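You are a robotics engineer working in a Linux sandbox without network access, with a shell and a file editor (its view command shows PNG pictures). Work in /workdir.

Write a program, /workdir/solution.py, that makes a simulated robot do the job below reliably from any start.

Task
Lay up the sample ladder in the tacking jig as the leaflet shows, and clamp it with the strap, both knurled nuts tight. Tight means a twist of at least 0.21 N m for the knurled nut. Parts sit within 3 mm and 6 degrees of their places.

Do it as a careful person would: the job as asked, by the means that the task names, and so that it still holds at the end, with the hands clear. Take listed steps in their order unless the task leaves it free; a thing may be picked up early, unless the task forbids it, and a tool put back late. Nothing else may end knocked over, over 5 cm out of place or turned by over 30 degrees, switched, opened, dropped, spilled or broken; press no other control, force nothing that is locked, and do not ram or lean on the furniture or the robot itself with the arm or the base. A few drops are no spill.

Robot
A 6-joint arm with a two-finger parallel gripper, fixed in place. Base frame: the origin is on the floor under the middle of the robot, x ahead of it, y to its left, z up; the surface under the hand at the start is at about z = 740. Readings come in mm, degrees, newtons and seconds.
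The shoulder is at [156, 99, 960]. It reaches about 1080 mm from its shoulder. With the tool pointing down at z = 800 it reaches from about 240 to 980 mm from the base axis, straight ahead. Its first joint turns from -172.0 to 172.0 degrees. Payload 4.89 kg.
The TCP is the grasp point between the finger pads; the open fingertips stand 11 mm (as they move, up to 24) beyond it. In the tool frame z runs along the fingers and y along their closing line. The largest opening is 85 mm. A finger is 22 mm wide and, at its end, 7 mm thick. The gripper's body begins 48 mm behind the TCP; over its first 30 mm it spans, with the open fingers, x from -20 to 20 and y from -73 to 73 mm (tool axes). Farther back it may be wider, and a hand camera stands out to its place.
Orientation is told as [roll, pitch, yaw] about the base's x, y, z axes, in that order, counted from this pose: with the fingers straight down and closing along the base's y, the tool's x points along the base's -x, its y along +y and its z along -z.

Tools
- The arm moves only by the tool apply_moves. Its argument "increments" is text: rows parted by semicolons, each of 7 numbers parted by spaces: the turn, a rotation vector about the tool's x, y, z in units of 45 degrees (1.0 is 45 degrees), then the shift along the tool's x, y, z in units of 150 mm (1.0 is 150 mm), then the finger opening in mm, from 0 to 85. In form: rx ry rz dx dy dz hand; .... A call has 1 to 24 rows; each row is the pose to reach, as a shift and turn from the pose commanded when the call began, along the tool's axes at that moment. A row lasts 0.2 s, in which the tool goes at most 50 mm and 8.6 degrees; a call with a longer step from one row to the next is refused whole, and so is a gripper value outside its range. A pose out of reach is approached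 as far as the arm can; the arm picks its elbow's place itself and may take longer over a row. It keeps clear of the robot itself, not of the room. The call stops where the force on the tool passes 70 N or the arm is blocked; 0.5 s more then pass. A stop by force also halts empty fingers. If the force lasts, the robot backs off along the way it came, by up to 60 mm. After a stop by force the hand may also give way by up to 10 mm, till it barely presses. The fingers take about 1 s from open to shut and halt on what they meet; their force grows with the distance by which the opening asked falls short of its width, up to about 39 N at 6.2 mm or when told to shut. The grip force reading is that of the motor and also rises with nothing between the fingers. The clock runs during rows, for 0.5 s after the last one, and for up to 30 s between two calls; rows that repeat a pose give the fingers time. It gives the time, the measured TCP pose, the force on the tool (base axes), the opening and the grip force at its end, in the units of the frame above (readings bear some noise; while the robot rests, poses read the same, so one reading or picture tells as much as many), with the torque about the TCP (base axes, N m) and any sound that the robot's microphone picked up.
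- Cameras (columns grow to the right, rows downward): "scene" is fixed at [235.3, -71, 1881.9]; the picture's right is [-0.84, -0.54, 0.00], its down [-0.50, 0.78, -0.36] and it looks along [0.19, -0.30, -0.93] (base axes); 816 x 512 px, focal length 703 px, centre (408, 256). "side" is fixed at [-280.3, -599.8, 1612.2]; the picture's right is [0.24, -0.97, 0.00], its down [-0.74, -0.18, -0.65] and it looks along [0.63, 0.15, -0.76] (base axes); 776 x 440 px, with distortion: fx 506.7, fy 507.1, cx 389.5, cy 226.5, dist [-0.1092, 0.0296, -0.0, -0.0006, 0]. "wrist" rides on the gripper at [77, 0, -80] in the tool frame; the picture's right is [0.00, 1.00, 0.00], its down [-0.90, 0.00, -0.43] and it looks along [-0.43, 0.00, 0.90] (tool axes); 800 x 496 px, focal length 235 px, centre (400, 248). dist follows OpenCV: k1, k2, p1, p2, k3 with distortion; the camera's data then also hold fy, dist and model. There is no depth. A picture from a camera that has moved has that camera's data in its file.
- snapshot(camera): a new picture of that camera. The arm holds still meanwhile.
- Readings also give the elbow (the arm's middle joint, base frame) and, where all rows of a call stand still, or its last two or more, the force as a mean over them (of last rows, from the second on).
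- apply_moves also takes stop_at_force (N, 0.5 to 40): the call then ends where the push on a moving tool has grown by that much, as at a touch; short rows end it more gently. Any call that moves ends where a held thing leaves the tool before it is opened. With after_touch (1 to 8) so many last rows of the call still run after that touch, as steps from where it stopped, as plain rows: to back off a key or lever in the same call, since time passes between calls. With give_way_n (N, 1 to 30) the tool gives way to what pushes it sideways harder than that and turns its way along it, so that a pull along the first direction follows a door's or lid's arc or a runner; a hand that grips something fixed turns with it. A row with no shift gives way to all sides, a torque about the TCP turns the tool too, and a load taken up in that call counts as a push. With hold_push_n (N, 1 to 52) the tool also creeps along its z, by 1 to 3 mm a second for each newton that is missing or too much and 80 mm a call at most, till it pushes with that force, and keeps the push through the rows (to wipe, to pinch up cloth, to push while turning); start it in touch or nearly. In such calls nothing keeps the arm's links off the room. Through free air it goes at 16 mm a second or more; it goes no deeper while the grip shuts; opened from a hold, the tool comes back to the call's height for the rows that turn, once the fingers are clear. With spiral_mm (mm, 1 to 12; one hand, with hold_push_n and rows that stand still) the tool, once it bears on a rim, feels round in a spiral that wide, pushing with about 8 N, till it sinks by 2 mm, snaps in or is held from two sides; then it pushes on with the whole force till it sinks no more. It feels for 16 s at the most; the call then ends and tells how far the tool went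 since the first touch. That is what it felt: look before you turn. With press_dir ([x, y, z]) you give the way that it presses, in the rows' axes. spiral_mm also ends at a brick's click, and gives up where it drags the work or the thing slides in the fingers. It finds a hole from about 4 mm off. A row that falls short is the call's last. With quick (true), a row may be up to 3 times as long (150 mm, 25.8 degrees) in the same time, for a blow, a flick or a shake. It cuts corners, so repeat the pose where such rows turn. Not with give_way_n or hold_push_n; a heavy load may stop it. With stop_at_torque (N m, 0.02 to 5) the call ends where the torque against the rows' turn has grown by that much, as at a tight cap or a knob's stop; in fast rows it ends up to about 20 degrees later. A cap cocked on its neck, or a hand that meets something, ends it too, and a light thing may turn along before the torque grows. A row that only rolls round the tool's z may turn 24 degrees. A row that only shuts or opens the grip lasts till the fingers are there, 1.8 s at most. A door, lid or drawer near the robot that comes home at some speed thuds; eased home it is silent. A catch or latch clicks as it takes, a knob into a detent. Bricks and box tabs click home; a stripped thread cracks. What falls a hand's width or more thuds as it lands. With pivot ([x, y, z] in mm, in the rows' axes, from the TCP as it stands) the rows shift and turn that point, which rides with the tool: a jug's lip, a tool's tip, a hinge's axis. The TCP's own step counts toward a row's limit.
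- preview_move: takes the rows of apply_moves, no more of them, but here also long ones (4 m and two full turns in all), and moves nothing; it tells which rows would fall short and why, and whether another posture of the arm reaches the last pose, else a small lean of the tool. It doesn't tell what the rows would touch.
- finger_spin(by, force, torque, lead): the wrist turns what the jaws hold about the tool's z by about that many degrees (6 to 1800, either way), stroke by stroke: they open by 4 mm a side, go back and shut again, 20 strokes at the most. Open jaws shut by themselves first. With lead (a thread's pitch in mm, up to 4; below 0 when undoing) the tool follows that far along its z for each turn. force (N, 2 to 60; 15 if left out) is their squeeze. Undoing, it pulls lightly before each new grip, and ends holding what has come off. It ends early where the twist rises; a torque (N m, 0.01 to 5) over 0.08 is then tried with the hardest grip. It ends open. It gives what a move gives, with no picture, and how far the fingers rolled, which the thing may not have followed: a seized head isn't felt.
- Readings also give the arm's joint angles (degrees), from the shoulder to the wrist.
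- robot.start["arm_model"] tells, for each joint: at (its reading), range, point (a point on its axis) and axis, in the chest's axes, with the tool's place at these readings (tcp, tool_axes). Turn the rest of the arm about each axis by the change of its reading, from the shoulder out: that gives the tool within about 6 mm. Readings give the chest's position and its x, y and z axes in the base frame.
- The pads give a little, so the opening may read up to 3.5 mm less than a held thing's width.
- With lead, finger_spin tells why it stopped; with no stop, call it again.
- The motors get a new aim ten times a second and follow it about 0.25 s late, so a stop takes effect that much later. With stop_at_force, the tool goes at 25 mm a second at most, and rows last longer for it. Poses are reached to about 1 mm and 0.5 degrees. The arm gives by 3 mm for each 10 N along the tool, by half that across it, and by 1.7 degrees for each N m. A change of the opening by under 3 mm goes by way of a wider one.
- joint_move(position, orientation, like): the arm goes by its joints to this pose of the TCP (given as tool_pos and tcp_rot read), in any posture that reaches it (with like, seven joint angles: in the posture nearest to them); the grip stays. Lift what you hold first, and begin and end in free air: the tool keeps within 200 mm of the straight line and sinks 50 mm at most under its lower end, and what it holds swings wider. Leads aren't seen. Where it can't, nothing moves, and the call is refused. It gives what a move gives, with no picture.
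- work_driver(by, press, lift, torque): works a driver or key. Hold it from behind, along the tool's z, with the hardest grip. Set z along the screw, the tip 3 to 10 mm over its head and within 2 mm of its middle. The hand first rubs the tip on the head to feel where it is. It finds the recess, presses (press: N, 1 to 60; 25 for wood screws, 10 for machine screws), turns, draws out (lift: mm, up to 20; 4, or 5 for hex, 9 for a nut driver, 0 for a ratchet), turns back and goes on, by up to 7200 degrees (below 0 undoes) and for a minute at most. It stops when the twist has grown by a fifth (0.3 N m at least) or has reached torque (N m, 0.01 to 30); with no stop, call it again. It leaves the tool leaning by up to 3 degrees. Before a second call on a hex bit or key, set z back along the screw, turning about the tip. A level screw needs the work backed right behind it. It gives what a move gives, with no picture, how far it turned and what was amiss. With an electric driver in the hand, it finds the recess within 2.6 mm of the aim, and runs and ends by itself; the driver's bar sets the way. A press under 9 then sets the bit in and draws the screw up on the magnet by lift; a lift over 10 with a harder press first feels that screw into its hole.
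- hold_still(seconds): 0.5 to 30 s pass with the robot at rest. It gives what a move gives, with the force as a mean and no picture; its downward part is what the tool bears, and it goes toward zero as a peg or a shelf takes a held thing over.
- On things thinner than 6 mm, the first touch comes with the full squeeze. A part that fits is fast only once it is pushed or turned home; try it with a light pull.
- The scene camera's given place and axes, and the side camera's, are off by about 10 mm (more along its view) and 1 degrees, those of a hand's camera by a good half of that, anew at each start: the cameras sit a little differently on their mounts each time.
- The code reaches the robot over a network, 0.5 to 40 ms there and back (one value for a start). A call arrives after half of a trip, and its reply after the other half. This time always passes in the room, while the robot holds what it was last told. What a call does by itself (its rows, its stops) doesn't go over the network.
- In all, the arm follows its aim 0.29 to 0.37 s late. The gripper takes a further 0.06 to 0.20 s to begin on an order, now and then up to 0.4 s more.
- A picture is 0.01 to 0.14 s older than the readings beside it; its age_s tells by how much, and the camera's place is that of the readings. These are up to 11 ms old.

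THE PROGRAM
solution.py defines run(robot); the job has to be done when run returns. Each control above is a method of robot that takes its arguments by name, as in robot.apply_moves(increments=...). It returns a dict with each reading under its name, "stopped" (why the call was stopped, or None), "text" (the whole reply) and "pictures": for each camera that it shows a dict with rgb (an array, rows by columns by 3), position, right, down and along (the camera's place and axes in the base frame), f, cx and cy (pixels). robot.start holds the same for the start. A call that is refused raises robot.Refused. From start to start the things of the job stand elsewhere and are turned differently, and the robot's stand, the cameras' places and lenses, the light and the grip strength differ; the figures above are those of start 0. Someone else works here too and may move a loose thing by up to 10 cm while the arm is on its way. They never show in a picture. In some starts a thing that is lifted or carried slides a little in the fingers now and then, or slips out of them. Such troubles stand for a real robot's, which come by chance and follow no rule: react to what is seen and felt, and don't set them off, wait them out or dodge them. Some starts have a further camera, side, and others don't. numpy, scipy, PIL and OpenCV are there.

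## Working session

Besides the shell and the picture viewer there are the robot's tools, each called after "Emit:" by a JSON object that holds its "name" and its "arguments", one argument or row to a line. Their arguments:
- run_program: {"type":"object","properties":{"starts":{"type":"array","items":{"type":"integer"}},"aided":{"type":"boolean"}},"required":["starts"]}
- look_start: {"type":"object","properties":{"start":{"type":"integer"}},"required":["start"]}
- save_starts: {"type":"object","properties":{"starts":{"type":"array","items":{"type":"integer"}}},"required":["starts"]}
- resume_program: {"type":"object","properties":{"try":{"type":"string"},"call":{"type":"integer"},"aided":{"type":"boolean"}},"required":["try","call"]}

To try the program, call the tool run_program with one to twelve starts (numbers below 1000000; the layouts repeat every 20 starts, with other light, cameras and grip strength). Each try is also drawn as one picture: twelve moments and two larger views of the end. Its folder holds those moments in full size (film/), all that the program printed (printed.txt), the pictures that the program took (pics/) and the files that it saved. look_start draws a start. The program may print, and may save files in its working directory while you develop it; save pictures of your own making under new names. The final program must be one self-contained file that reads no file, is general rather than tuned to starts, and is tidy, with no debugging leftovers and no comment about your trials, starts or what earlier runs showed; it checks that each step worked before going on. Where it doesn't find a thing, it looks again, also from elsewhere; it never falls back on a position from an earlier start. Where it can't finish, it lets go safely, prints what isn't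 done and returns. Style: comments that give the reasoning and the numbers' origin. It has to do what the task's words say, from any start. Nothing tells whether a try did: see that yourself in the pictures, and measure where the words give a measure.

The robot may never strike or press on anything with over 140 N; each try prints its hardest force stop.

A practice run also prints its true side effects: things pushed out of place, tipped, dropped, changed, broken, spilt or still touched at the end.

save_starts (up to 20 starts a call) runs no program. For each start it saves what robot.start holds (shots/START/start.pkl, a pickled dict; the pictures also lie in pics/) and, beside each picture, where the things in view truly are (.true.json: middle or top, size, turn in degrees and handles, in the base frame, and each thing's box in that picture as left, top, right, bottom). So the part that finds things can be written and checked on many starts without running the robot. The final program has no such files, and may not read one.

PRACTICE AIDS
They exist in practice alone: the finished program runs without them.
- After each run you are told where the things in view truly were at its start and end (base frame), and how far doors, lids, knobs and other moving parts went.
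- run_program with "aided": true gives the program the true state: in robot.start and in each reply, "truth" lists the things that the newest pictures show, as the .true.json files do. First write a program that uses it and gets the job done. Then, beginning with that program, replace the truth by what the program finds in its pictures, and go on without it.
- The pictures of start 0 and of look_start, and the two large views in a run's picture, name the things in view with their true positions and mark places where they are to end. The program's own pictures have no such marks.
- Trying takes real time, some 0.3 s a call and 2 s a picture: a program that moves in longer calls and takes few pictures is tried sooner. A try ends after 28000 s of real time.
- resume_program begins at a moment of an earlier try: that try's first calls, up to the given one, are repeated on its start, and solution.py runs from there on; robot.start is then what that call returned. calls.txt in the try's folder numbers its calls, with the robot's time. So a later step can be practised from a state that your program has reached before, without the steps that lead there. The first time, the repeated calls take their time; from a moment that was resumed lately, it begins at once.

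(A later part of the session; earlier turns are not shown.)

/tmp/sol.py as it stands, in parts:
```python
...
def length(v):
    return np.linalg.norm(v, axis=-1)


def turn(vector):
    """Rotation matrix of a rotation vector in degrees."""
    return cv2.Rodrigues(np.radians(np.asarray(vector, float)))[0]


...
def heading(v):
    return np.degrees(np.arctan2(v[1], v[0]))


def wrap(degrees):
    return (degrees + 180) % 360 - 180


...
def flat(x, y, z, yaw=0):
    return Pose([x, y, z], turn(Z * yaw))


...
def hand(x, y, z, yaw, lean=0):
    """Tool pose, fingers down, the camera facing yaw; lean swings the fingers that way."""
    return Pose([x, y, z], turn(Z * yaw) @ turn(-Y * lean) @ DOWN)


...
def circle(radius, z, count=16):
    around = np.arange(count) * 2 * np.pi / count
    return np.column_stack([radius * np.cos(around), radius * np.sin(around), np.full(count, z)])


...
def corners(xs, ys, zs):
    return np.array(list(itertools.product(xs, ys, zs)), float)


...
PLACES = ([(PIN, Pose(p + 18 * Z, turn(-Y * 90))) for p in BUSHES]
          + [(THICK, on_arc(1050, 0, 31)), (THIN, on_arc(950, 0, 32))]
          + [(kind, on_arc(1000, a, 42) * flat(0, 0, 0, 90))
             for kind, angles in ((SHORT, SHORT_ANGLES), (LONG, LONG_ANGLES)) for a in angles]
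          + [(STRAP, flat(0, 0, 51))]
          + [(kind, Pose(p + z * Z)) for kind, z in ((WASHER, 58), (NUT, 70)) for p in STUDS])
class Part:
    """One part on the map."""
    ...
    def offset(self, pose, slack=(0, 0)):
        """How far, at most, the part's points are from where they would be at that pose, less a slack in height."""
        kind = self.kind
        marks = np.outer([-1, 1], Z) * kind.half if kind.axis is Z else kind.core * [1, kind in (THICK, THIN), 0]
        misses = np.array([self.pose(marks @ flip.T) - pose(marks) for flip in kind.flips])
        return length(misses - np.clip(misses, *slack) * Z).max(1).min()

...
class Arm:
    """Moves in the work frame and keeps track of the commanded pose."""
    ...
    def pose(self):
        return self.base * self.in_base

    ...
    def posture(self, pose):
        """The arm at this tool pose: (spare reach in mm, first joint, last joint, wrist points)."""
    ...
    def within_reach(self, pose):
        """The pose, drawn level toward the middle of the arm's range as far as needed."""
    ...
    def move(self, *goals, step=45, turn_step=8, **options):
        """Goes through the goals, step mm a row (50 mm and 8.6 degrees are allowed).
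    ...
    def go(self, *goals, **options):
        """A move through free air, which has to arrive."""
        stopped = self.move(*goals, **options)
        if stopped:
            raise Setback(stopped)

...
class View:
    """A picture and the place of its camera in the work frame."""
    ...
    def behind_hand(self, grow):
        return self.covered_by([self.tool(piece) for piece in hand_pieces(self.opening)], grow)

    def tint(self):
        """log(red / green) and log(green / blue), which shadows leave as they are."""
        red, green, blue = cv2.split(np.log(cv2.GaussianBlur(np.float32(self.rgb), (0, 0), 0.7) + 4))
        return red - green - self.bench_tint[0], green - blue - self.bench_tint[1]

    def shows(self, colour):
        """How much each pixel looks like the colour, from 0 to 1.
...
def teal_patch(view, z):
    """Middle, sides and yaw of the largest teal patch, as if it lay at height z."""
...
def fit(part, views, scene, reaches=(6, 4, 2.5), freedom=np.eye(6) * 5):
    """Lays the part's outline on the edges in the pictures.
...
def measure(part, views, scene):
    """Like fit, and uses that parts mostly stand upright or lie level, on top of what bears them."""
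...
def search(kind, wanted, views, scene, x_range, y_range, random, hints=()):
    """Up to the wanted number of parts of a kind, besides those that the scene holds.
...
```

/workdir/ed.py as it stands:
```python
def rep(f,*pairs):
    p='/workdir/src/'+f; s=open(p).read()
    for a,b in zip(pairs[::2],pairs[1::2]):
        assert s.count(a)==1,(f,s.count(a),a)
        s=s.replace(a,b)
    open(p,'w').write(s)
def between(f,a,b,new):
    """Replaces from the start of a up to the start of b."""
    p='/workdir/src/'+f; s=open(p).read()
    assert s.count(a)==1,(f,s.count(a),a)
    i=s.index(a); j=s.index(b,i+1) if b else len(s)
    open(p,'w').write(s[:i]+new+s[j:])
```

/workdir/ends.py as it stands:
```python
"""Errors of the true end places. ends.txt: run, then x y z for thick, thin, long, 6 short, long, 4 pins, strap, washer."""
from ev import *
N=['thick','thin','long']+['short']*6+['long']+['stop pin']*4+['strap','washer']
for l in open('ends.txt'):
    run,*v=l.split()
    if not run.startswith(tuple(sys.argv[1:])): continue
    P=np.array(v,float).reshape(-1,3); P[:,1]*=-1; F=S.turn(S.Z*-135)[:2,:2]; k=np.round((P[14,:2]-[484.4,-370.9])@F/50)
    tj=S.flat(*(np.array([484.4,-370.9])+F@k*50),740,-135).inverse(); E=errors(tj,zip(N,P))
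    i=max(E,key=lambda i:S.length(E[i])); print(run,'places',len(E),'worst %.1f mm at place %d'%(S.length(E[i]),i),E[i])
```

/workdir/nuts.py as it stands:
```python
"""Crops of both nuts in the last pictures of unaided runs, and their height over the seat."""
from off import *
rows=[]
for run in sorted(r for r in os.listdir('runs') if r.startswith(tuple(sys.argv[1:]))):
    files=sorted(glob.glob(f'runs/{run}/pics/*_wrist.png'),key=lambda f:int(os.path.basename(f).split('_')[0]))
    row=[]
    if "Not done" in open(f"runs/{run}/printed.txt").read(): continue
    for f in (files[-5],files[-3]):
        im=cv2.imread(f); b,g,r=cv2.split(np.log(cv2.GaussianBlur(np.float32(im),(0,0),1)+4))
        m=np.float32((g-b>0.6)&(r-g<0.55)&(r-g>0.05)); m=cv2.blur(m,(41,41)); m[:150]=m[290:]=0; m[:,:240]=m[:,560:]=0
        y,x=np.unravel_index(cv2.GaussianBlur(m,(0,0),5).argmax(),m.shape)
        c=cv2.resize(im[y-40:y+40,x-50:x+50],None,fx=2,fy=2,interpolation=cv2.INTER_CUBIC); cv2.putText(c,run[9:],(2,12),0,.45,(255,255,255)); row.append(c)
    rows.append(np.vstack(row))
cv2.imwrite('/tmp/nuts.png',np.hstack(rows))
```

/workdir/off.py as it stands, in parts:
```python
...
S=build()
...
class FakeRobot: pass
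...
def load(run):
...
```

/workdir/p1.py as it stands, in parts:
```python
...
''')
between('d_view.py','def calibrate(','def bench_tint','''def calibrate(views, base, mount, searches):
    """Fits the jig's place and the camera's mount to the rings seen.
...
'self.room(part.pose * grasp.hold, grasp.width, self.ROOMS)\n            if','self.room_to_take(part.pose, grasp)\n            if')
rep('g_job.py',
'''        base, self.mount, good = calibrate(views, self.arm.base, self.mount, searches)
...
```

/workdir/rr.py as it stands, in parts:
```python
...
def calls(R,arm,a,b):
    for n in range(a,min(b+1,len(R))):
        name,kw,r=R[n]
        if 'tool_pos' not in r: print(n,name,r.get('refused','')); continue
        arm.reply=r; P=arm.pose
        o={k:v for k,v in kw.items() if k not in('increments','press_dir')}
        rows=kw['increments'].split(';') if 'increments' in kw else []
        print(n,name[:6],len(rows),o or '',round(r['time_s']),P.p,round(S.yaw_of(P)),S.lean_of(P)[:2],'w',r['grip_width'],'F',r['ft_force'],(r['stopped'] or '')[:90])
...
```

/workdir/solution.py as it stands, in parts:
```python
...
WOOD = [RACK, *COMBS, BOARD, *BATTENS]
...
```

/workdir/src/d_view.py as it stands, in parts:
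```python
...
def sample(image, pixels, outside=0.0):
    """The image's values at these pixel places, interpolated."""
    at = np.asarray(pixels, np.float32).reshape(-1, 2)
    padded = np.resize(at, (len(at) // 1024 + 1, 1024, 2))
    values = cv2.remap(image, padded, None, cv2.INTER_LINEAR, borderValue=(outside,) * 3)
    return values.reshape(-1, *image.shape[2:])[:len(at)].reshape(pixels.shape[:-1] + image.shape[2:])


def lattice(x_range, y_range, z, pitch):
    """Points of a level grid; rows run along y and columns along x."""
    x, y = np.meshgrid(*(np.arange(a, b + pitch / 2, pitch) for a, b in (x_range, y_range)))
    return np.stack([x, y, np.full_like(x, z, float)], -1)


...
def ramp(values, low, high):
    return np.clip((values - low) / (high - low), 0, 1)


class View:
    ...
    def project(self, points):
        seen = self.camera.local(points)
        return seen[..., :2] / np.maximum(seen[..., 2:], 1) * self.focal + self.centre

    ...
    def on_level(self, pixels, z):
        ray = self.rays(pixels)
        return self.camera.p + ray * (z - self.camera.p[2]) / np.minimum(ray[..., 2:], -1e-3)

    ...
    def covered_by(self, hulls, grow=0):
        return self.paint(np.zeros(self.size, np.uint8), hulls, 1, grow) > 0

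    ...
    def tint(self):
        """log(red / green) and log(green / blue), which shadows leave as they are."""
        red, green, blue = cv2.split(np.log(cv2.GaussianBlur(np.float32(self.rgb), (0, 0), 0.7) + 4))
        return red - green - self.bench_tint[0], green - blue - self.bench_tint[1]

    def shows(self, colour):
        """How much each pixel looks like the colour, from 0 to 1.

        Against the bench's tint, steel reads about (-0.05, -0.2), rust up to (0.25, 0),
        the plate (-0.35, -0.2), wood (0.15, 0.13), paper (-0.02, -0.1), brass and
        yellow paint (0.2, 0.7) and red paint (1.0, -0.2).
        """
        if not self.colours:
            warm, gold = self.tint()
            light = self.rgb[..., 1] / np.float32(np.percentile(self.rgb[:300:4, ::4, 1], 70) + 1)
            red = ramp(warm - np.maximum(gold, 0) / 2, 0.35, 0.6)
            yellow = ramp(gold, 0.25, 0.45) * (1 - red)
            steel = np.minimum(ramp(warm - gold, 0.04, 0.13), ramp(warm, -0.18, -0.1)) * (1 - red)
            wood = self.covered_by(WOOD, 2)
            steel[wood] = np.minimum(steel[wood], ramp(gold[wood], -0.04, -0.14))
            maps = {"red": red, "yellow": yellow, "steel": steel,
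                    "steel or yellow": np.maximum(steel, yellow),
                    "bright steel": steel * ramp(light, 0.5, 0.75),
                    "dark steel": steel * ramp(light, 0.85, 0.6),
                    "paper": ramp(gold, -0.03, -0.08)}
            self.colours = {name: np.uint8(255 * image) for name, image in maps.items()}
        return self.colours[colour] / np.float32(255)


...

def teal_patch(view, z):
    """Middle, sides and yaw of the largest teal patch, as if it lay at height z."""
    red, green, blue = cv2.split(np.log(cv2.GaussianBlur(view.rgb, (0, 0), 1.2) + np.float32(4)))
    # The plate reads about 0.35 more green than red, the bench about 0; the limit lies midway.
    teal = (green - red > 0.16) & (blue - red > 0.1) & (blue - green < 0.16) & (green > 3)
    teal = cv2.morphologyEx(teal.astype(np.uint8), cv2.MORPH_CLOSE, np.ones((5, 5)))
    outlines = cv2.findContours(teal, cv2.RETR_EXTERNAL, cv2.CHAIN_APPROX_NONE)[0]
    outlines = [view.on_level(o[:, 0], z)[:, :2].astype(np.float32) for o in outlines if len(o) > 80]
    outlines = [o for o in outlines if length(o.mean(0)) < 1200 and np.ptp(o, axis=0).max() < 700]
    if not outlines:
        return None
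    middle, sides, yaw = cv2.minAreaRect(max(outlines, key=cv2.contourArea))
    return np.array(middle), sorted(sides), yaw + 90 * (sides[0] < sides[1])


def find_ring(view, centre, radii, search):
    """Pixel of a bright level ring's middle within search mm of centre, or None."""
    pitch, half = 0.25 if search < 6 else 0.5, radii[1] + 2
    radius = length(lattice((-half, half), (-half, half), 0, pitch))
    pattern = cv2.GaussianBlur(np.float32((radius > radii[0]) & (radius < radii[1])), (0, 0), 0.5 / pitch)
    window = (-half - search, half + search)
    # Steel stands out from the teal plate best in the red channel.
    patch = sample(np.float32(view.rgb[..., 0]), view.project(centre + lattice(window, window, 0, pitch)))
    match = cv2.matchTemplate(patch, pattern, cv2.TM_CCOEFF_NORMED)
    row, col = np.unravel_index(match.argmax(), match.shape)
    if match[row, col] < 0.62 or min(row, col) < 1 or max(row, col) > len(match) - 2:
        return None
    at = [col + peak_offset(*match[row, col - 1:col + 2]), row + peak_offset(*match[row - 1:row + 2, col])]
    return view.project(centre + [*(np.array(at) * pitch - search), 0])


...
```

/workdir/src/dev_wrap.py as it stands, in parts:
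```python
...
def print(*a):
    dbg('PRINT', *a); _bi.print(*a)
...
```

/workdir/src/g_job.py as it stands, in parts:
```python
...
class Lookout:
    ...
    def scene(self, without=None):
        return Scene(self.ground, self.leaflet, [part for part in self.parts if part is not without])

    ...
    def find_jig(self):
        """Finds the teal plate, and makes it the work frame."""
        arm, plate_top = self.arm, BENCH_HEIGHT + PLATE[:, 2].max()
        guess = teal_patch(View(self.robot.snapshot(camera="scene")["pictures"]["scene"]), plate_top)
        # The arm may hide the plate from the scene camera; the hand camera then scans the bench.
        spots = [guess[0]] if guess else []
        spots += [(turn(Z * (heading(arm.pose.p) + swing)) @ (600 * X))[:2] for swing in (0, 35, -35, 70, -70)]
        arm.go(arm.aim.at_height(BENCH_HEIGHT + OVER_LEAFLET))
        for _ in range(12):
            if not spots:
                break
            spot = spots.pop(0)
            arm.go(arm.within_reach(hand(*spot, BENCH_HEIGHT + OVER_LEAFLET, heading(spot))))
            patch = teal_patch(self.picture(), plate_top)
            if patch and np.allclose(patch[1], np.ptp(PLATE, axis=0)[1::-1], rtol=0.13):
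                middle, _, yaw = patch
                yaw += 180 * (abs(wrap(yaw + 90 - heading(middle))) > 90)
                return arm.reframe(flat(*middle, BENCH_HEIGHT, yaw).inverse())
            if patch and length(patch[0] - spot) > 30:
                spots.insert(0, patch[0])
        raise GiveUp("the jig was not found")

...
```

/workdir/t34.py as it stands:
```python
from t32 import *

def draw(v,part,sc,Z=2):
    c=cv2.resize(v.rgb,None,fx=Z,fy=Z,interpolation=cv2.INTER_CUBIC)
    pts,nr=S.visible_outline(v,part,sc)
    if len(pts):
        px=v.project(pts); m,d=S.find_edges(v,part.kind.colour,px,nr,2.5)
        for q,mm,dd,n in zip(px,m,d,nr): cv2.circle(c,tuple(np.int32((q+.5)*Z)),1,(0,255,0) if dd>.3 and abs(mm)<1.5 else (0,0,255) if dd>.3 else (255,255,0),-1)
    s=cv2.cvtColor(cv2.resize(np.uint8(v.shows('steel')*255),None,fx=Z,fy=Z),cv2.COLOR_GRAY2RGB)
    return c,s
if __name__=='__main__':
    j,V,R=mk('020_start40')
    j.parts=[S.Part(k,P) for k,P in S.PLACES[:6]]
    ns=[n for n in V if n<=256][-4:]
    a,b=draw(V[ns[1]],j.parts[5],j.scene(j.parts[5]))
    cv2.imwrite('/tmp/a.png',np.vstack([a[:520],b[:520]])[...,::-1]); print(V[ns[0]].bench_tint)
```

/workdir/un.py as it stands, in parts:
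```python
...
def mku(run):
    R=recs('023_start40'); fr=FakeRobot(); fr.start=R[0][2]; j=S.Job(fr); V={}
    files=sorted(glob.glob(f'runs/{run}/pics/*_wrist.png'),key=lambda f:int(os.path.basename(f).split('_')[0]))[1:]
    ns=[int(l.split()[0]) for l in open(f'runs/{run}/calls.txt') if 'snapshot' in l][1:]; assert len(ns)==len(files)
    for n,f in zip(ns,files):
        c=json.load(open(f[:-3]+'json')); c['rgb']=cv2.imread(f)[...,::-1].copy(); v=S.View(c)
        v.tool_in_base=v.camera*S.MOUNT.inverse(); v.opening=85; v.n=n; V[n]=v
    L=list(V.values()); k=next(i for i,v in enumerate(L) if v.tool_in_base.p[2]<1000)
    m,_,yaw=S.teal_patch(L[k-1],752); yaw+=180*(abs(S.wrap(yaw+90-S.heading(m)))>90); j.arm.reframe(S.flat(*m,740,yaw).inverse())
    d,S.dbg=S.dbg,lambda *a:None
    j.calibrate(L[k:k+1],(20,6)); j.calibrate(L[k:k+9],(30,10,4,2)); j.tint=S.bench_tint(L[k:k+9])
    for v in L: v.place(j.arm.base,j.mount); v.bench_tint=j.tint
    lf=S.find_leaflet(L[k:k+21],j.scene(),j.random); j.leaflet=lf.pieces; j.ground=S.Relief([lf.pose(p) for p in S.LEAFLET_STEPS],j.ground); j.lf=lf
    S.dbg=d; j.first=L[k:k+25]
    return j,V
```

```bash
cd /workdir && cat >> ends.txt <<'EOF'
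029_12011 664 341 771 595 269 772 735 195 782 554 384 782 588 356 782 651 295 782 620 326 782 680 262 782 709 229 782 520 410 782 518 472 776 797 193 776 462 389 776 715 136 776 627 300 791 764 162 798
029_13012 595 481 771 525 411 772 449 552 782 483 524 782 517 497 782 550 467 782 609 405 782 580 436 782 637 371 782 664 336 782 644 277 776 447 614 776 726 335 776 391 531 776 556 442 790 693 304 797
029_15014 630 375 771 558 306 772 484 445 782 552 390 782 519 418 782 586 361 782 645 298 782 616 331 782 673 265 782 700 230 782 680 172 776 483 507 776 762 228 776 426 425 776 591 335 790 728 198 797
EOF
python3 ends.py 029; cat runs/029_start14013/calls.txt; ls runs/029_start14013/pics | grep png; cat > t45.py <<'EOF'
from rr import *
for s in sorted(os.listdir('shots'),key=int):
    fr=FakeRobot(); fr.start=r=pickle.load(open(f'shots/{s}/start.pkl','rb')); a=S.Arm(fr)
    g=S.teal_patch(S.View(r['pictures']['scene']),752)
    if len(sys.argv)<2 or s in sys.argv: print(s,a.pose.p,np.array(r['tcp_rot']),np.array(r['joint angles']),np.array(a.posture(a.pose)[:3]),a.column,g and (g[0].round(),np.round(g[1])))
EOF
ls shots | wc -l; python3 t45.py 13 14013 6 7006 0 1 2
```

```text
029_12011 places 16 worst 1.9 mm at place 4 [1.9 0.3 0. ]
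029_13012 places 16 worst 1.6 mm at place 7 [ 0.3 -1.6  0. ]
029_15014 places 16 worst 2.1 mm at place 5 [ 2.1 -0.2  0. ]
1 0.1 s snapshot
2 1.0 s apply_moves
3 3.1 s apply_moves
4 4.0 s apply_moves
000_scene.png
000_side.png
000_wrist.png
001_scene.png
22
0 [ 503.3 -244.6 1066.1] [-0.1  0.1  0.1] [-44.2   0.5   0.  100.8 101.4  90.1 -44.3] [ 64.9 -44.1 -44.2] [ 60.   -0.1 960. ] (array([ 516., -271.]), array([138., 253.]))
1 [ 282.7 -481.7 1005.8] [0. 0. 0.] [-79.8   6.1   0.  104.  110.1  90.  -79.9] [ 65.  -79.8 -79.8] [ 60.   0. 960.] (array([ 648., -306.]), array([216., 451.]))
2 [ 503.1 -164.3 1061.3] [0.  0.  0.1] [-36.8  -4.1   0.  106.  101.9  90.  -36.9] [ 65.  -36.8 -36.9] [ 60.   0. 960.] (array([ 452., -356.]), array([264., 480.]))
6 [ 410.9 -139.6 1045.4] [0.  0.  0.1] [-42.5 -18.    0.  119.3 101.3  90.  -42.6] [ 65.  -42.5 -42.6] [ 60.    0.1 960. ] (array([ 490., -206.]), array([302., 526.]))
13 [ 559.7  -29.9 1070.1] [0. 0. 0.] [-18.9  -0.4   0.  101.1 100.7  90.  -18.9] [ 65.  -18.9 -18.9] [ 60.    0.  959.9] (array([ 574., -296.]), array([216., 436.]))
7006 [ 559.8  -30.7 1112.4] [0. 0. 0.] [-19.   -1.1   0.   95.6  94.5  90.  -19.1] [ 65. -19. -19.] [ 60.    0.  960.2] (array([ 501., -236.]), array([280., 558.]))
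14013 [ 172.7 -573.5 1033.8] [0. 0. 0.] [-92.1  12.2   0.   92.5 104.7  90.  -92.1] [ 65.  -92.1 -92.1] [ 59.9  -0.2 959.9] (array([-103., -260.]), array([269., 278.]))
```

```bash
cd /workdir && cat > t46.py <<'EOF'
from rr import *
seen=set(); bad=[]
for f in sorted(glob.glob('runs/*/pics/000_scene.png')):
    s=f.split('start')[1].split('/')[0]
    if s in seen: continue
    seen.add(s); c=json.load(open(f[:-3]+'json')); c['rgb']=cv2.imread(f)[...,::-1].copy(); v=S.View(c); g=S.teal_patch(v,752)
    if not g or S.length(g[0]-[540,-370])>200 or g[1][1]>520 or g[1][1]<350: print(s,g and (g[0].round(),np.round(g[1]))); bad.append(v)
print(len(seen))
out=[]
for v in bad[-2:]:
    red,green,blue=cv2.split(np.log(cv2.GaussianBlur(v.rgb,(0,0),1.2)+np.float32(4)))
    teal=(green-red>0.16)&(blue-red>0.1)&(blue-green<0.16)&(green>3)
    out.append(cv2.resize(np.hstack([v.rgb,np.uint8(np.dstack([teal]*3)*255)]),None,fx=.55,fy=.55,interpolation=cv2.INTER_AREA))
cv2.imwrite('/tmp/a.png',np.vstack(out)[...,::-1])
EOF
python3 t46.py
```

```text
0 (array([ 516., -271.]), array([138., 253.]))
6 (array([ 490., -206.]), array([302., 526.]))
23 (array([ 403., -434.]), array([211., 284.]))
46 (array([ 383., -393.]), array([209., 252.]))
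4003 (array([ 494., -338.]), array([345., 540.]))
7006 (array([ 501., -236.]), array([280., 558.]))
10009 (array([ 479., -349.]), array([240., 272.]))
14013 (array([-103., -260.]), array([269., 278.]))
15014 (array([ 538., -371.]), array([279., 605.]))
49
```

View /tmp/a.png

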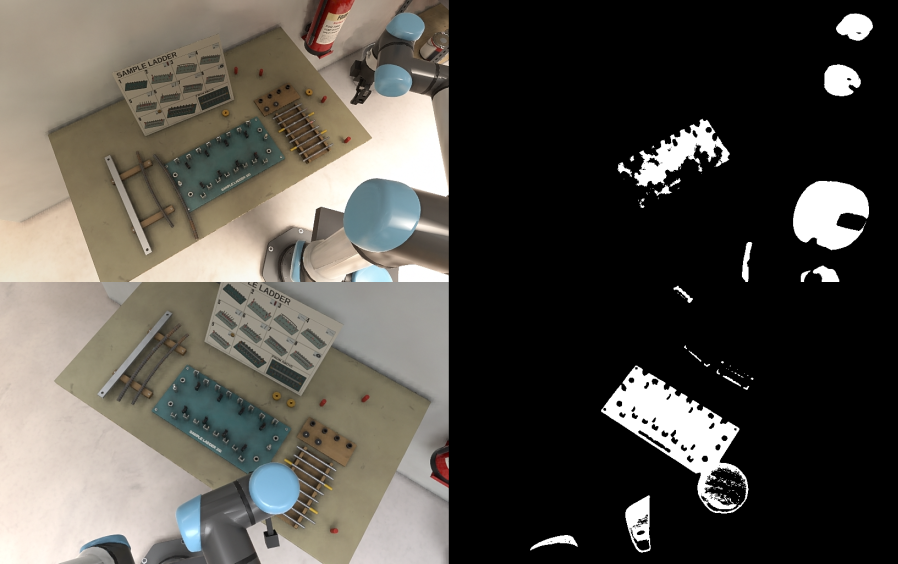

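Emit:
{"name": "save_starts", "arguments": {
  "starts": [500100,500201,500302,500403,500504,500605,500706,500807,500908,501009,501110,501211,501312,501413,501514,501615,501716,501817,501918,502019]
}}

```text
shots/500100: start.pkl, pics/000_scene.true.json, pics/000_wrist.true.json, pics/000_side.true.json
shots/500201: start.pkl, pics/000_scene.true.json, pics/000_wrist.true.json, pics/000_side.true.json
shots/500302: start.pkl, pics/000_scene.true.json, pics/000_wrist.true.json, pics/000_side.true.json
shots/500403: start.pkl, pics/000_scene.true.json, pics/000_wrist.true.json, pics/000_side.true.json
shots/500504: start.pkl, pics/000_scene.true.json, pics/000_wrist.true.json, pics/000_side.true.json
shots/500605: start.pkl, pics/000_scene.true.json, pics/000_wrist.true.json, pics/000_side.true.json
shots/500706: start.pkl, pics/000_scene.true.json, pics/000_wrist.true.json, pics/000_side.true.json
shots/500807: start.pkl, pics/000_scene.true.json, pics/000_wrist.true.json, pics/000_side.true.json
shots/500908: start.pkl, pics/000_scene.true.json, pics/000_wrist.true.json, pics/000_side.true.json
shots/501009: start.pkl, pics/000_scene.true.json, pics/000_wrist.true.json, pics/000_side.true.json
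shots/501110: start.pkl, pics/000_scene.true.json, pics/000_wrist.true.json, pics/000_side.true.json
shots/501211: start.pkl, pics/000_scene.true.json, pics/000_wrist.true.json, pics/000_side.true.json
shots/501312: start.pkl, pics/000_scene.true.json, pics/000_wrist.true.json, pics/000_side.true.json
shots/501413: start.pkl, pics/000_scene.true.json, pics/000_wrist.true.json, pics/000_side.true.json
shots/501514: start.pkl, pics/000_scene.true.json, pics/000_wrist.true.json, pics/000_side.true.json
shots/501615: start.pkl, pics/000_scene.true.json, pics/000_wrist.true.json, pics/000_side.true.json
shots/501716: start.pkl, pics/000_scene.true.json, pics/000_wrist.true.json, pics/000_side.true.json
shots/501817: start.pkl, pics/000_scene.true.json, pics/000_wrist.true.json, pics/000_side.true.json
shots/501918: start.pkl, pics/000_scene.true.json, pics/000_wrist.true.json, pics/000_side.true.json
shots/502019: start.pkl, pics/000_scene.true.json, pics/000_wrist.true.json, pics/000_side.true.json
```

```bash
cd /workdir && python3 - <<'EOF'
from ed import *
between('d_view.py','def teal_patch','def find_ring','''def teal_patch(view, z):
    """Middle, sides and yaw of the largest dark teal patch in the arm's range, as if it lay at height z."""
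    red, green, _ = cv2.split(np.log(cv2.GaussianBlur(view.rgb, (0, 0), 1.2) + np.float32(4)))
    lit = green > 3.4  # in the black fingers, hue is only noise
    # Bench, floor and wall all have much the same ratio of green to red, so the picture's median takes out
    # the colour cast. The plate's ratio is 0.35 higher. So is that of the arm's blue caps, but they are pale.
    cool = green - red - np.median((green - red)[lit])
    teal = lit & (cool > 0.19) & (green < np.median(green[lit]))
    teal = cv2.morphologyEx(teal.astype(np.uint8), cv2.MORPH_CLOSE, np.ones((5, 5)))
    outlines = cv2.findContours(teal, cv2.RETR_EXTERNAL, cv2.CHAIN_APPROX_NONE)[0]
    outlines = [view.on_level(o[:, 0], z)[:, :2].astype(np.float32) for o in outlines if len(o) > 80]
    outlines = [o for o in outlines if 380 < length(o.mean(0)) < 1000 and np.ptp(o, axis=0).max() < 700]
    if not outlines:
        return None
    middle, sides, yaw = cv2.minAreaRect(max(outlines, key=cv2.contourArea))
    return np.array(middle), sorted(sides), yaw + 90 * (sides[0] < sides[1])


''')
rep('g_job.py','            arm.go(arm.within_reach(hand(*spot, BENCH','            arm.move(arm.within_reach(hand(*spot, BENCH')
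EOF
cat > t46.py <<'EOF'
from rr import *
def view(f):
    c=json.load(open(f[:-3]+'json')); c['rgb']=cv2.imread(f)[...,::-1].copy(); return S.View(c)
F=S.turn(S.Z*-135)[:2,:2]; J={}
for s in range(20):
    l=[l for f in sorted(glob.glob(f'runs/*_start{s}/log.txt')) for l in open(f) if 'calibrated' in l][-1]
    J[s]=np.array(l.split('[')[1].split(']')[0].split(),float)[:2]
def stats(v,s):
    P=S.flat(*J[s%20],752,-135); px=v.project(P(S.lattice((-215,215),(-100,100),0,5).reshape(-1,3)))
    r,g,_=cv2.split(np.log(cv2.GaussianBlur(v.rgb,(0,0),1.2)+np.float32(4))); lit=g>3.4
    return np.percentile(S.sample(g-r,px),65)-np.median((g-r)[lit]),np.median(S.sample(g,px))-np.median(g[lit]),np.median(S.sample(g,px))
seen=set(); A=[];B=[]
for f in sorted(glob.glob('runs/*/pics/000_scene.png'))+glob.glob('shots/*/pics/000_scene.png'):
    s=int(f.split('/')[1].split('start')[-1])
    if s in seen: continue
    seen.add(s); v=view(f); g=S.teal_patch(v,752); e=S.length(g[0]-J[s%20]) if g else 999; A.append((e,*stats(v,s)))
    if e>100: print('scene',s,round(e),g and np.round(g[1]))
for d in sorted(glob.glob('runs/*')):
    fs=sorted(glob.glob(d+'/pics/*_wrist.png'))
    if d[5:8]<'017' or len(fs)<100: continue
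    s=int(d.split('start')[1]); v=view(fs[1]); g=S.teal_patch(v,752); B.append((S.length(g[0]-J[s%20]),*g[1],S.wrap(2*(g[2]+135))/2,*stats(v,s)))
    if not np.allclose(g[1],(220,450),rtol=.13): print('wrist',d,np.array(B[-1]))
np.set_printoptions(precision=2)
for M in (A,B): print(len(M)); print(np.percentile(M,[0,50,100],axis=0))
EOF
python3 t46.py
```

```text
scene 0 104 [138. 250.]
scene 46 138 [210. 253.]
scene 501716 144 [251. 422.]
scene 500302 105 [219. 240.]
69
[[  1.94   0.06  -0.75   4.05]
 [ 24.12   0.35  -0.51   4.41]
 [144.46   0.41  -0.31   4.69]]
39
[[  2.12 213.81 435.34  -0.72   0.33  -0.45   4.08]
 [  7.12 219.82 448.18   0.15   0.36  -0.29   4.47]
 [ 14.31 226.8  462.53   1.28   0.4   -0.21   4.68]]
```

```bash
cd /workdir && cat > t47.py <<'EOF'
from un import *
run='029_start12011'; j,V=mku(run); S.dbg=lambda *a:None
ns=list(V); G=[[ns[0]]]
for n in ns[1:]:
    (G[-1].append(n) if n-G[-1][-1]<=4 else G.append([n]))
g=max(G[1:],key=len); T={int(l.split()[0]):l.split()[1] for l in open(f'runs/{run}/calls.txt')}
j.parts=[S.Part(k,P) for k,P in S.PLACES[:12]]
f=S.search(S.LONG,2,[V[n] for n in g[:5]],j.scene(),(-250,450),(-200,300),j.random); print([(p.pose.p,p.pose.R[:,0]) for p in f])
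part=min(f,key=lambda p:p.pose.p[0]); out=[]
for n in g[4::3][:12]:
    v=V[n]; L=S.lattice((-130,130),(-100,100),0,1)[::-1]+part.pose.p
    im=np.ascontiguousarray(S.sample(v.rgb,v.project(L))); cv2.putText(im,f'{n} {T[n]}s',(2,12),0,.45,(255,255,0)); out.append(im)
out+=[out[0]*0]*(12-len(out))
cv2.imwrite('/tmp/a.png',np.vstack([np.hstack(out[i:i+4]) for i in (0,4,8)])[...,::-1])
EOF
python3 t47.py
```

```text
[(array([348. , -94.9,  26.1]), array([-1.,  0.,  0.])), (array([289. , -34.9,  24.2]), array([1. , 0.2, 0.1]))]
```

View /tmp/a.png

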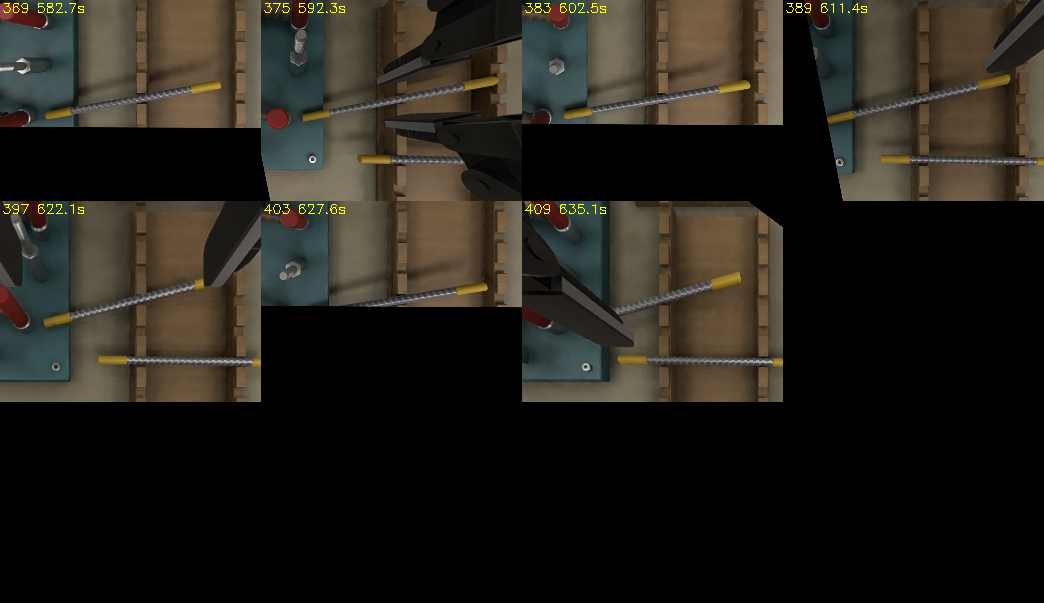

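```bash
cd /workdir && cat >> t47.py <<'EOF'
g=[n for n in ns if g[0]<=n<=g[-1]+45]
print(' '.join(f'{n}:{V[n].tool.p[2]:.0f}' for n in g))
for i in range(0,len(g)-1,2):
    p,a=S.measure(part,[V[n] for n in g[i:i+3]],j.scene())
    if a and a>.6: part.pose=p; print(g[i],T[g[i]],p.p,round(S.heading(p.R[:,0]),1),round(a,2))
EOF
python3 t47.py | tail -n +2
```

```text
361:135 363:135 365:136 367:140 369:132 371:88 373:89 375:70 379:135 381:136 383:135 385:134 387:134 389:91 391:89 393:70 397:136 399:136 401:135 403:136 405:135 407:89 409:90 411:66 425:108 427:107 429:88 431:88 433:70 437:136 439:132 441:135 443:135 445:135 447:89 449:91 451:70
361 575.6 [289.9 -34.9  24.1] 11.3 0.81
365 579.2 [288.8 -34.8  24.1] 11.3 0.91
369 582.7 [288.7 -35.1  22.8] 11.2 0.82
373 589.2 [289.1 -34.9  23.6] 11.2 0.87
379 598.0 [289.  -34.9  24.1] 11.3 0.85
383 602.5 [288.9 -34.9  24. ] 11.4 0.85
387 606.9 [288.4 -35.   23.3] 11.3 0.86
391 613.3 [288.9 -35.1  23.4] 11.3 0.88
397 622.1 [288.6 -34.9  24.1] 11.3 0.9
401 625.6 [289.  -34.9  24.5] 11.2 0.89
405 629.3 [289.2 -35.1  24.4] 10.9 0.86
409 635.1 [289.2 -36.3  26.1] 9.3 0.62
425 663.0 [296.3 -30.6  32. ] 7.4 0.93
429 668.3 [289.3 -35.   23.1] 11.3 0.7
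433 673.2 [289.2 -34.9  23.9] 11.3 0.9
439 680.8 [289.2 -34.8  24.4] 11.1 0.85
443 685.3 [288.5 -34.9  23.9] 11.2 0.88
447 691.5 [288.7 -35.1  23.1] 11.2 0.85
```

```bash
cd /workdir && cat > t48.py <<'EOF'
from un import *
run='029_start12011'; j,V=mku(run); S.dbg=lambda *a:None
j.parts=[S.Part(k,P) for k,P in S.PLACES[:12]]
f=S.search(S.LONG,2,[V[n] for n in range(361,370,2)],j.scene(),(-250,450),(-200,300),j.random); j.parts+=f
part=min(f,key=lambda p:p.pose.p[0]); sc=j.scene(part); print(part.pose.p)
for n in (375,393,433,451):
    v=V[n]; v.opening=26; part.pose,a=S.measure(part,[V[n-4],V[n-2]],sc)
    p,b=S.fit(part,[v],sc,(6,4,2.5),np.diag([2,2,.05,.05,.05,1.])); print(n,part.pose.p,round(a,2),p.p-part.pose.p,round(b,2),end=' | ')
    if n<450: p,b=S.fit(part,[V[n+k] for k in range(4,13,2)],sc,(4,2.5),np.eye(6)[:3]*.15); print(round(part.offset(p),1),round(b,2))
c,_=draw(V[375],part,sc,2); q=(V[375].project(part.pose.p)*2).astype(int)
cv2.imwrite('/tmp/a.png',np.rot90(c[:800,680:920])[...,::-1])
EOF
python3 t48.py
```

```text
[289.  -34.9  24.2]
375 [285.9 -35.6  22.9] 0.81 [3.3 0.5 0. ] 0.25 | 0.5 0.46
393 [286.  -35.5  23.2] 0.83 [3.1 0.6 0. ] 0.25 | 0.3 0.39
433 [284.4 -35.9  23.1] 0.81 [5.  0.9 0. ] 0.35 | 0.3 0.25
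451 [288.5 -35.   23.1] 0.82 [ 0.5 -0.2  0. ] 0.25 | 
```

View /tmp/a.png

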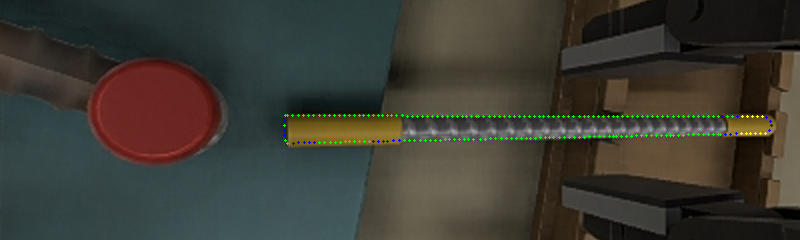

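```bash
cd /workdir && cat > t49.py <<'EOF'
from un import *
np.set_printoptions(precision=2)
for run in sorted(r for r in os.listdir('runs') if r[:3] in('024','025','026','029') and '14013' not in r)[::1]:
    j,V=mku(run); W=[];P=[];N=[]; L=list(V.values())
    def g(v,pts):
        px=v.project(pts); ok=S.sample(np.float32(v.behind_hand(8)),px,1)==0
        return list(S.sample(v.tint()[1],px)[ok])
    for v in L[-2:]: W+=g(v,S.lattice((312,388),(-150,60),6,4).reshape(-1,3))
    for v in L[-3:-1]: N+=g(v,S.circle(10,76,24)+[195,0,0])
    for v in j.first[16:19]: P+=g(v,S.corners((266,270,274,426,430,434),(-2,-95),[24]))
    print(run[9:],'wood',np.percentile(W,[50,90,98]),'paint',np.percentile(P,[25,50]),'brass',np.percentile(N,[10,50]))
EOF
python3 t49.py
```

```text
1000 wood [0.12 0.16 0.18] paint [0.66 0.68] brass [0.61 0.65]
2001 wood [0.12 0.16 0.17] paint [0.67 0.71] brass [0.64 0.66]
3002 wood [0.13 0.17 0.18] paint [0.6  0.66] brass [0.6  0.65]
4003 wood [0.13 0.17 0.19] paint [0.72 0.74] brass [0.64 0.66]
5004 wood [0.14 0.17 0.18] paint [0.75 0.77] brass [0.64 0.66]
6005 wood [0.13 0.16 0.18] paint [0.69 0.71] brass [0.64 0.65]Traceback (most recent call last):
  File "/workdir/t49.py", line 11, in <module>
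    print(run[9:],'wood',np.percentile(W,[50,90,98]),'paint',np.percentile(P,[25,50]),'brass',np.percentile(N,[10,50]))
                         ~~~~~~~~~~~~~^^^^^^^^^^^^^^
    return _quantile_unchecked(
        a, q, axis, out, overwrite_input, method, keepdims, weights)
    return _ureduce(a,
                    func=_quantile_ureduce_func,
    ...<5 lines>...
                    overwrite_input=overwrite_input,
                    method=method)
    r = func(a, **kwargs)
    result = _quantile(arr,
                       quantiles=q,
    ...<2 lines>...
                       out=out,
                       weights=wgt)
    slices_having_nans = np.isnan(arr[-1, ...])
                                  ~~~^^^^^^^^^
IndexError: index -1 is out of bounds for axis 0 with size 0
```

```bash
cd /workdir && cat >> t48.py <<'EOF'
print(); out=[]
for n in (375,371,437):
    v=V[n]; q=v.project(part.pose([80*np.sign(part.pose.R[0,0]),0,0])); w,g=v.tint()
    ims=[v.rgb]+[cv2.cvtColor(np.uint8(np.clip(m,0,1)*255),cv2.COLOR_GRAY2RGB) for m in (g,v.shows('steel or yellow'))]
    out+=[cv2.warpAffine(im,np.array([[2,0,55-2*q[0]],[0,2,70-2*q[1]]],float),(110,140)) for im in ims]
    print(n,np.round(g[int(q[1]),int(q[0])-16:int(q[0])+17:2]*100).astype(int),np.round(w[int(q[1]),int(q[0])-16:int(q[0])+17:4]*100).astype(int))
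cv2.imwrite('/tmp/a.png',np.hstack(out)[...,::-1])
EOF
python3 t48.py | tail -3
```

```text
375 [ 47  51  44  44  47 107  51  68  72  94  82  53  64  33  39  39  43] [27 29 33 10 13 15 32 27 26]
371 [ -5  -5   4   6  43  56  59  68  93 108  87  27  11   9  10  10  11] [ 3 13 18 11 14 16 14 16 14]
437 [14 19 60 75 87 88 82 75 71 67 66 68 71 76 81 85 88] [16 19 14 14 13 13 14 14 15]
```

View /tmp/a.png

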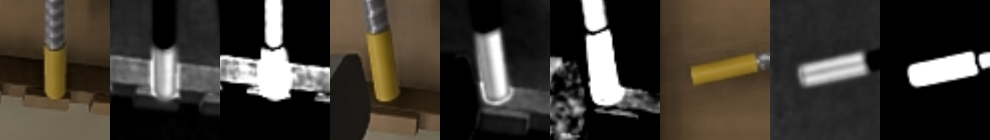

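```bash
cd /workdir && python3 - <<'EOF'
from ed import *
rep('d_view.py','''            wood = self.covered_by(WOOD, 2)
            steel[wood] = np.minimum(steel[wood], ramp(gold[wood], -0.04, -0.14))
''','''            wood = self.covered_by(WOOD, 2)  # stricter there: in deep shade it reads up to (0.3, 0.5)
            steel[wood] = np.minimum(steel[wood], ramp(gold[wood], -0.04, -0.14))
            yellow[wood] = np.minimum(yellow[wood], ramp(gold[wood] - warm[wood], 0.2, 0.35))
''','which shadows leave as they are','which shadows hardly change')
EOF
python3 t48.py | head -5; (python3 t13.py 0 > /tmp/r0.txt 2>&1 & python3 t13.py 1 > /tmp/r1.txt 2>&1; wait); cat /tmp/r0.txt /tmp/r1.txt > /tmp/r.txt; wc -l < /tmp/r.txt; grep -c '!!' /tmp/r.txt; sed 's/\[.*\]//' /tmp/r.txt | awk '{for(i=4;i<=25;i+=3) if($i>m[i]) m[i]=$i} END{for(i=4;i<=25;i+=3) printf "%s ", m[i]; print ""}'; grep -o '\[.*\]' /tmp/r.txt | tr -d '\n '; echo; python3 mkfinal.py && python3 -c "import solution" && cp solution.py bak/final_030.py; python3 nuts.py 029
```

```text
[289.  -34.9  24.1]
375 [285.2 -35.7  22.8] 0.84 [4.  0.6 0. ] 0.91 | 0.5 0.43
393 [288.4 -35.   23.3] 0.85 [0.7 0.1 0. ] 0.91 | 0.4 0.92
433 [286.7 -35.5  23. ] 0.82 [2.7 0.5 0. ] 0.82 | 0.4 0.8
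451 [288.5 -35.   22.9] 0.82 [ 0.5 -0.1  0. ] 0.87 | 
14
0
2.5 1.1 0.8 1.4 1.5 1.6  1.3 
[(10.0,1.0),(10.0,1.0)][(10.0,1.0),(10.0,1.0)][(10.0,1.0),(10.0,1.0)][(10.0,1.0),(10.0,1.0)][(10.0,1.0),(10.0,1.0)][(10.0,1.0),(10.0,1.0)][(10.0,1.0),(10.0,1.0)][(10.0,1.0),(10.0,1.0)][(10.0,1.0),(10.0,1.0)][(10.0,1.0),(10.0,1.0)][(10.0,1.0),(10.0,1.0)][(10.0,1.0),(10.0,1.0)][(10.0,1.0),(10.0,1.0)][(10.0,1.0),(10.0,1.0)]
1920 lines; long: [] blank3 0
used once: ['__call__', '__mul__', 'super', 'tuple']
```

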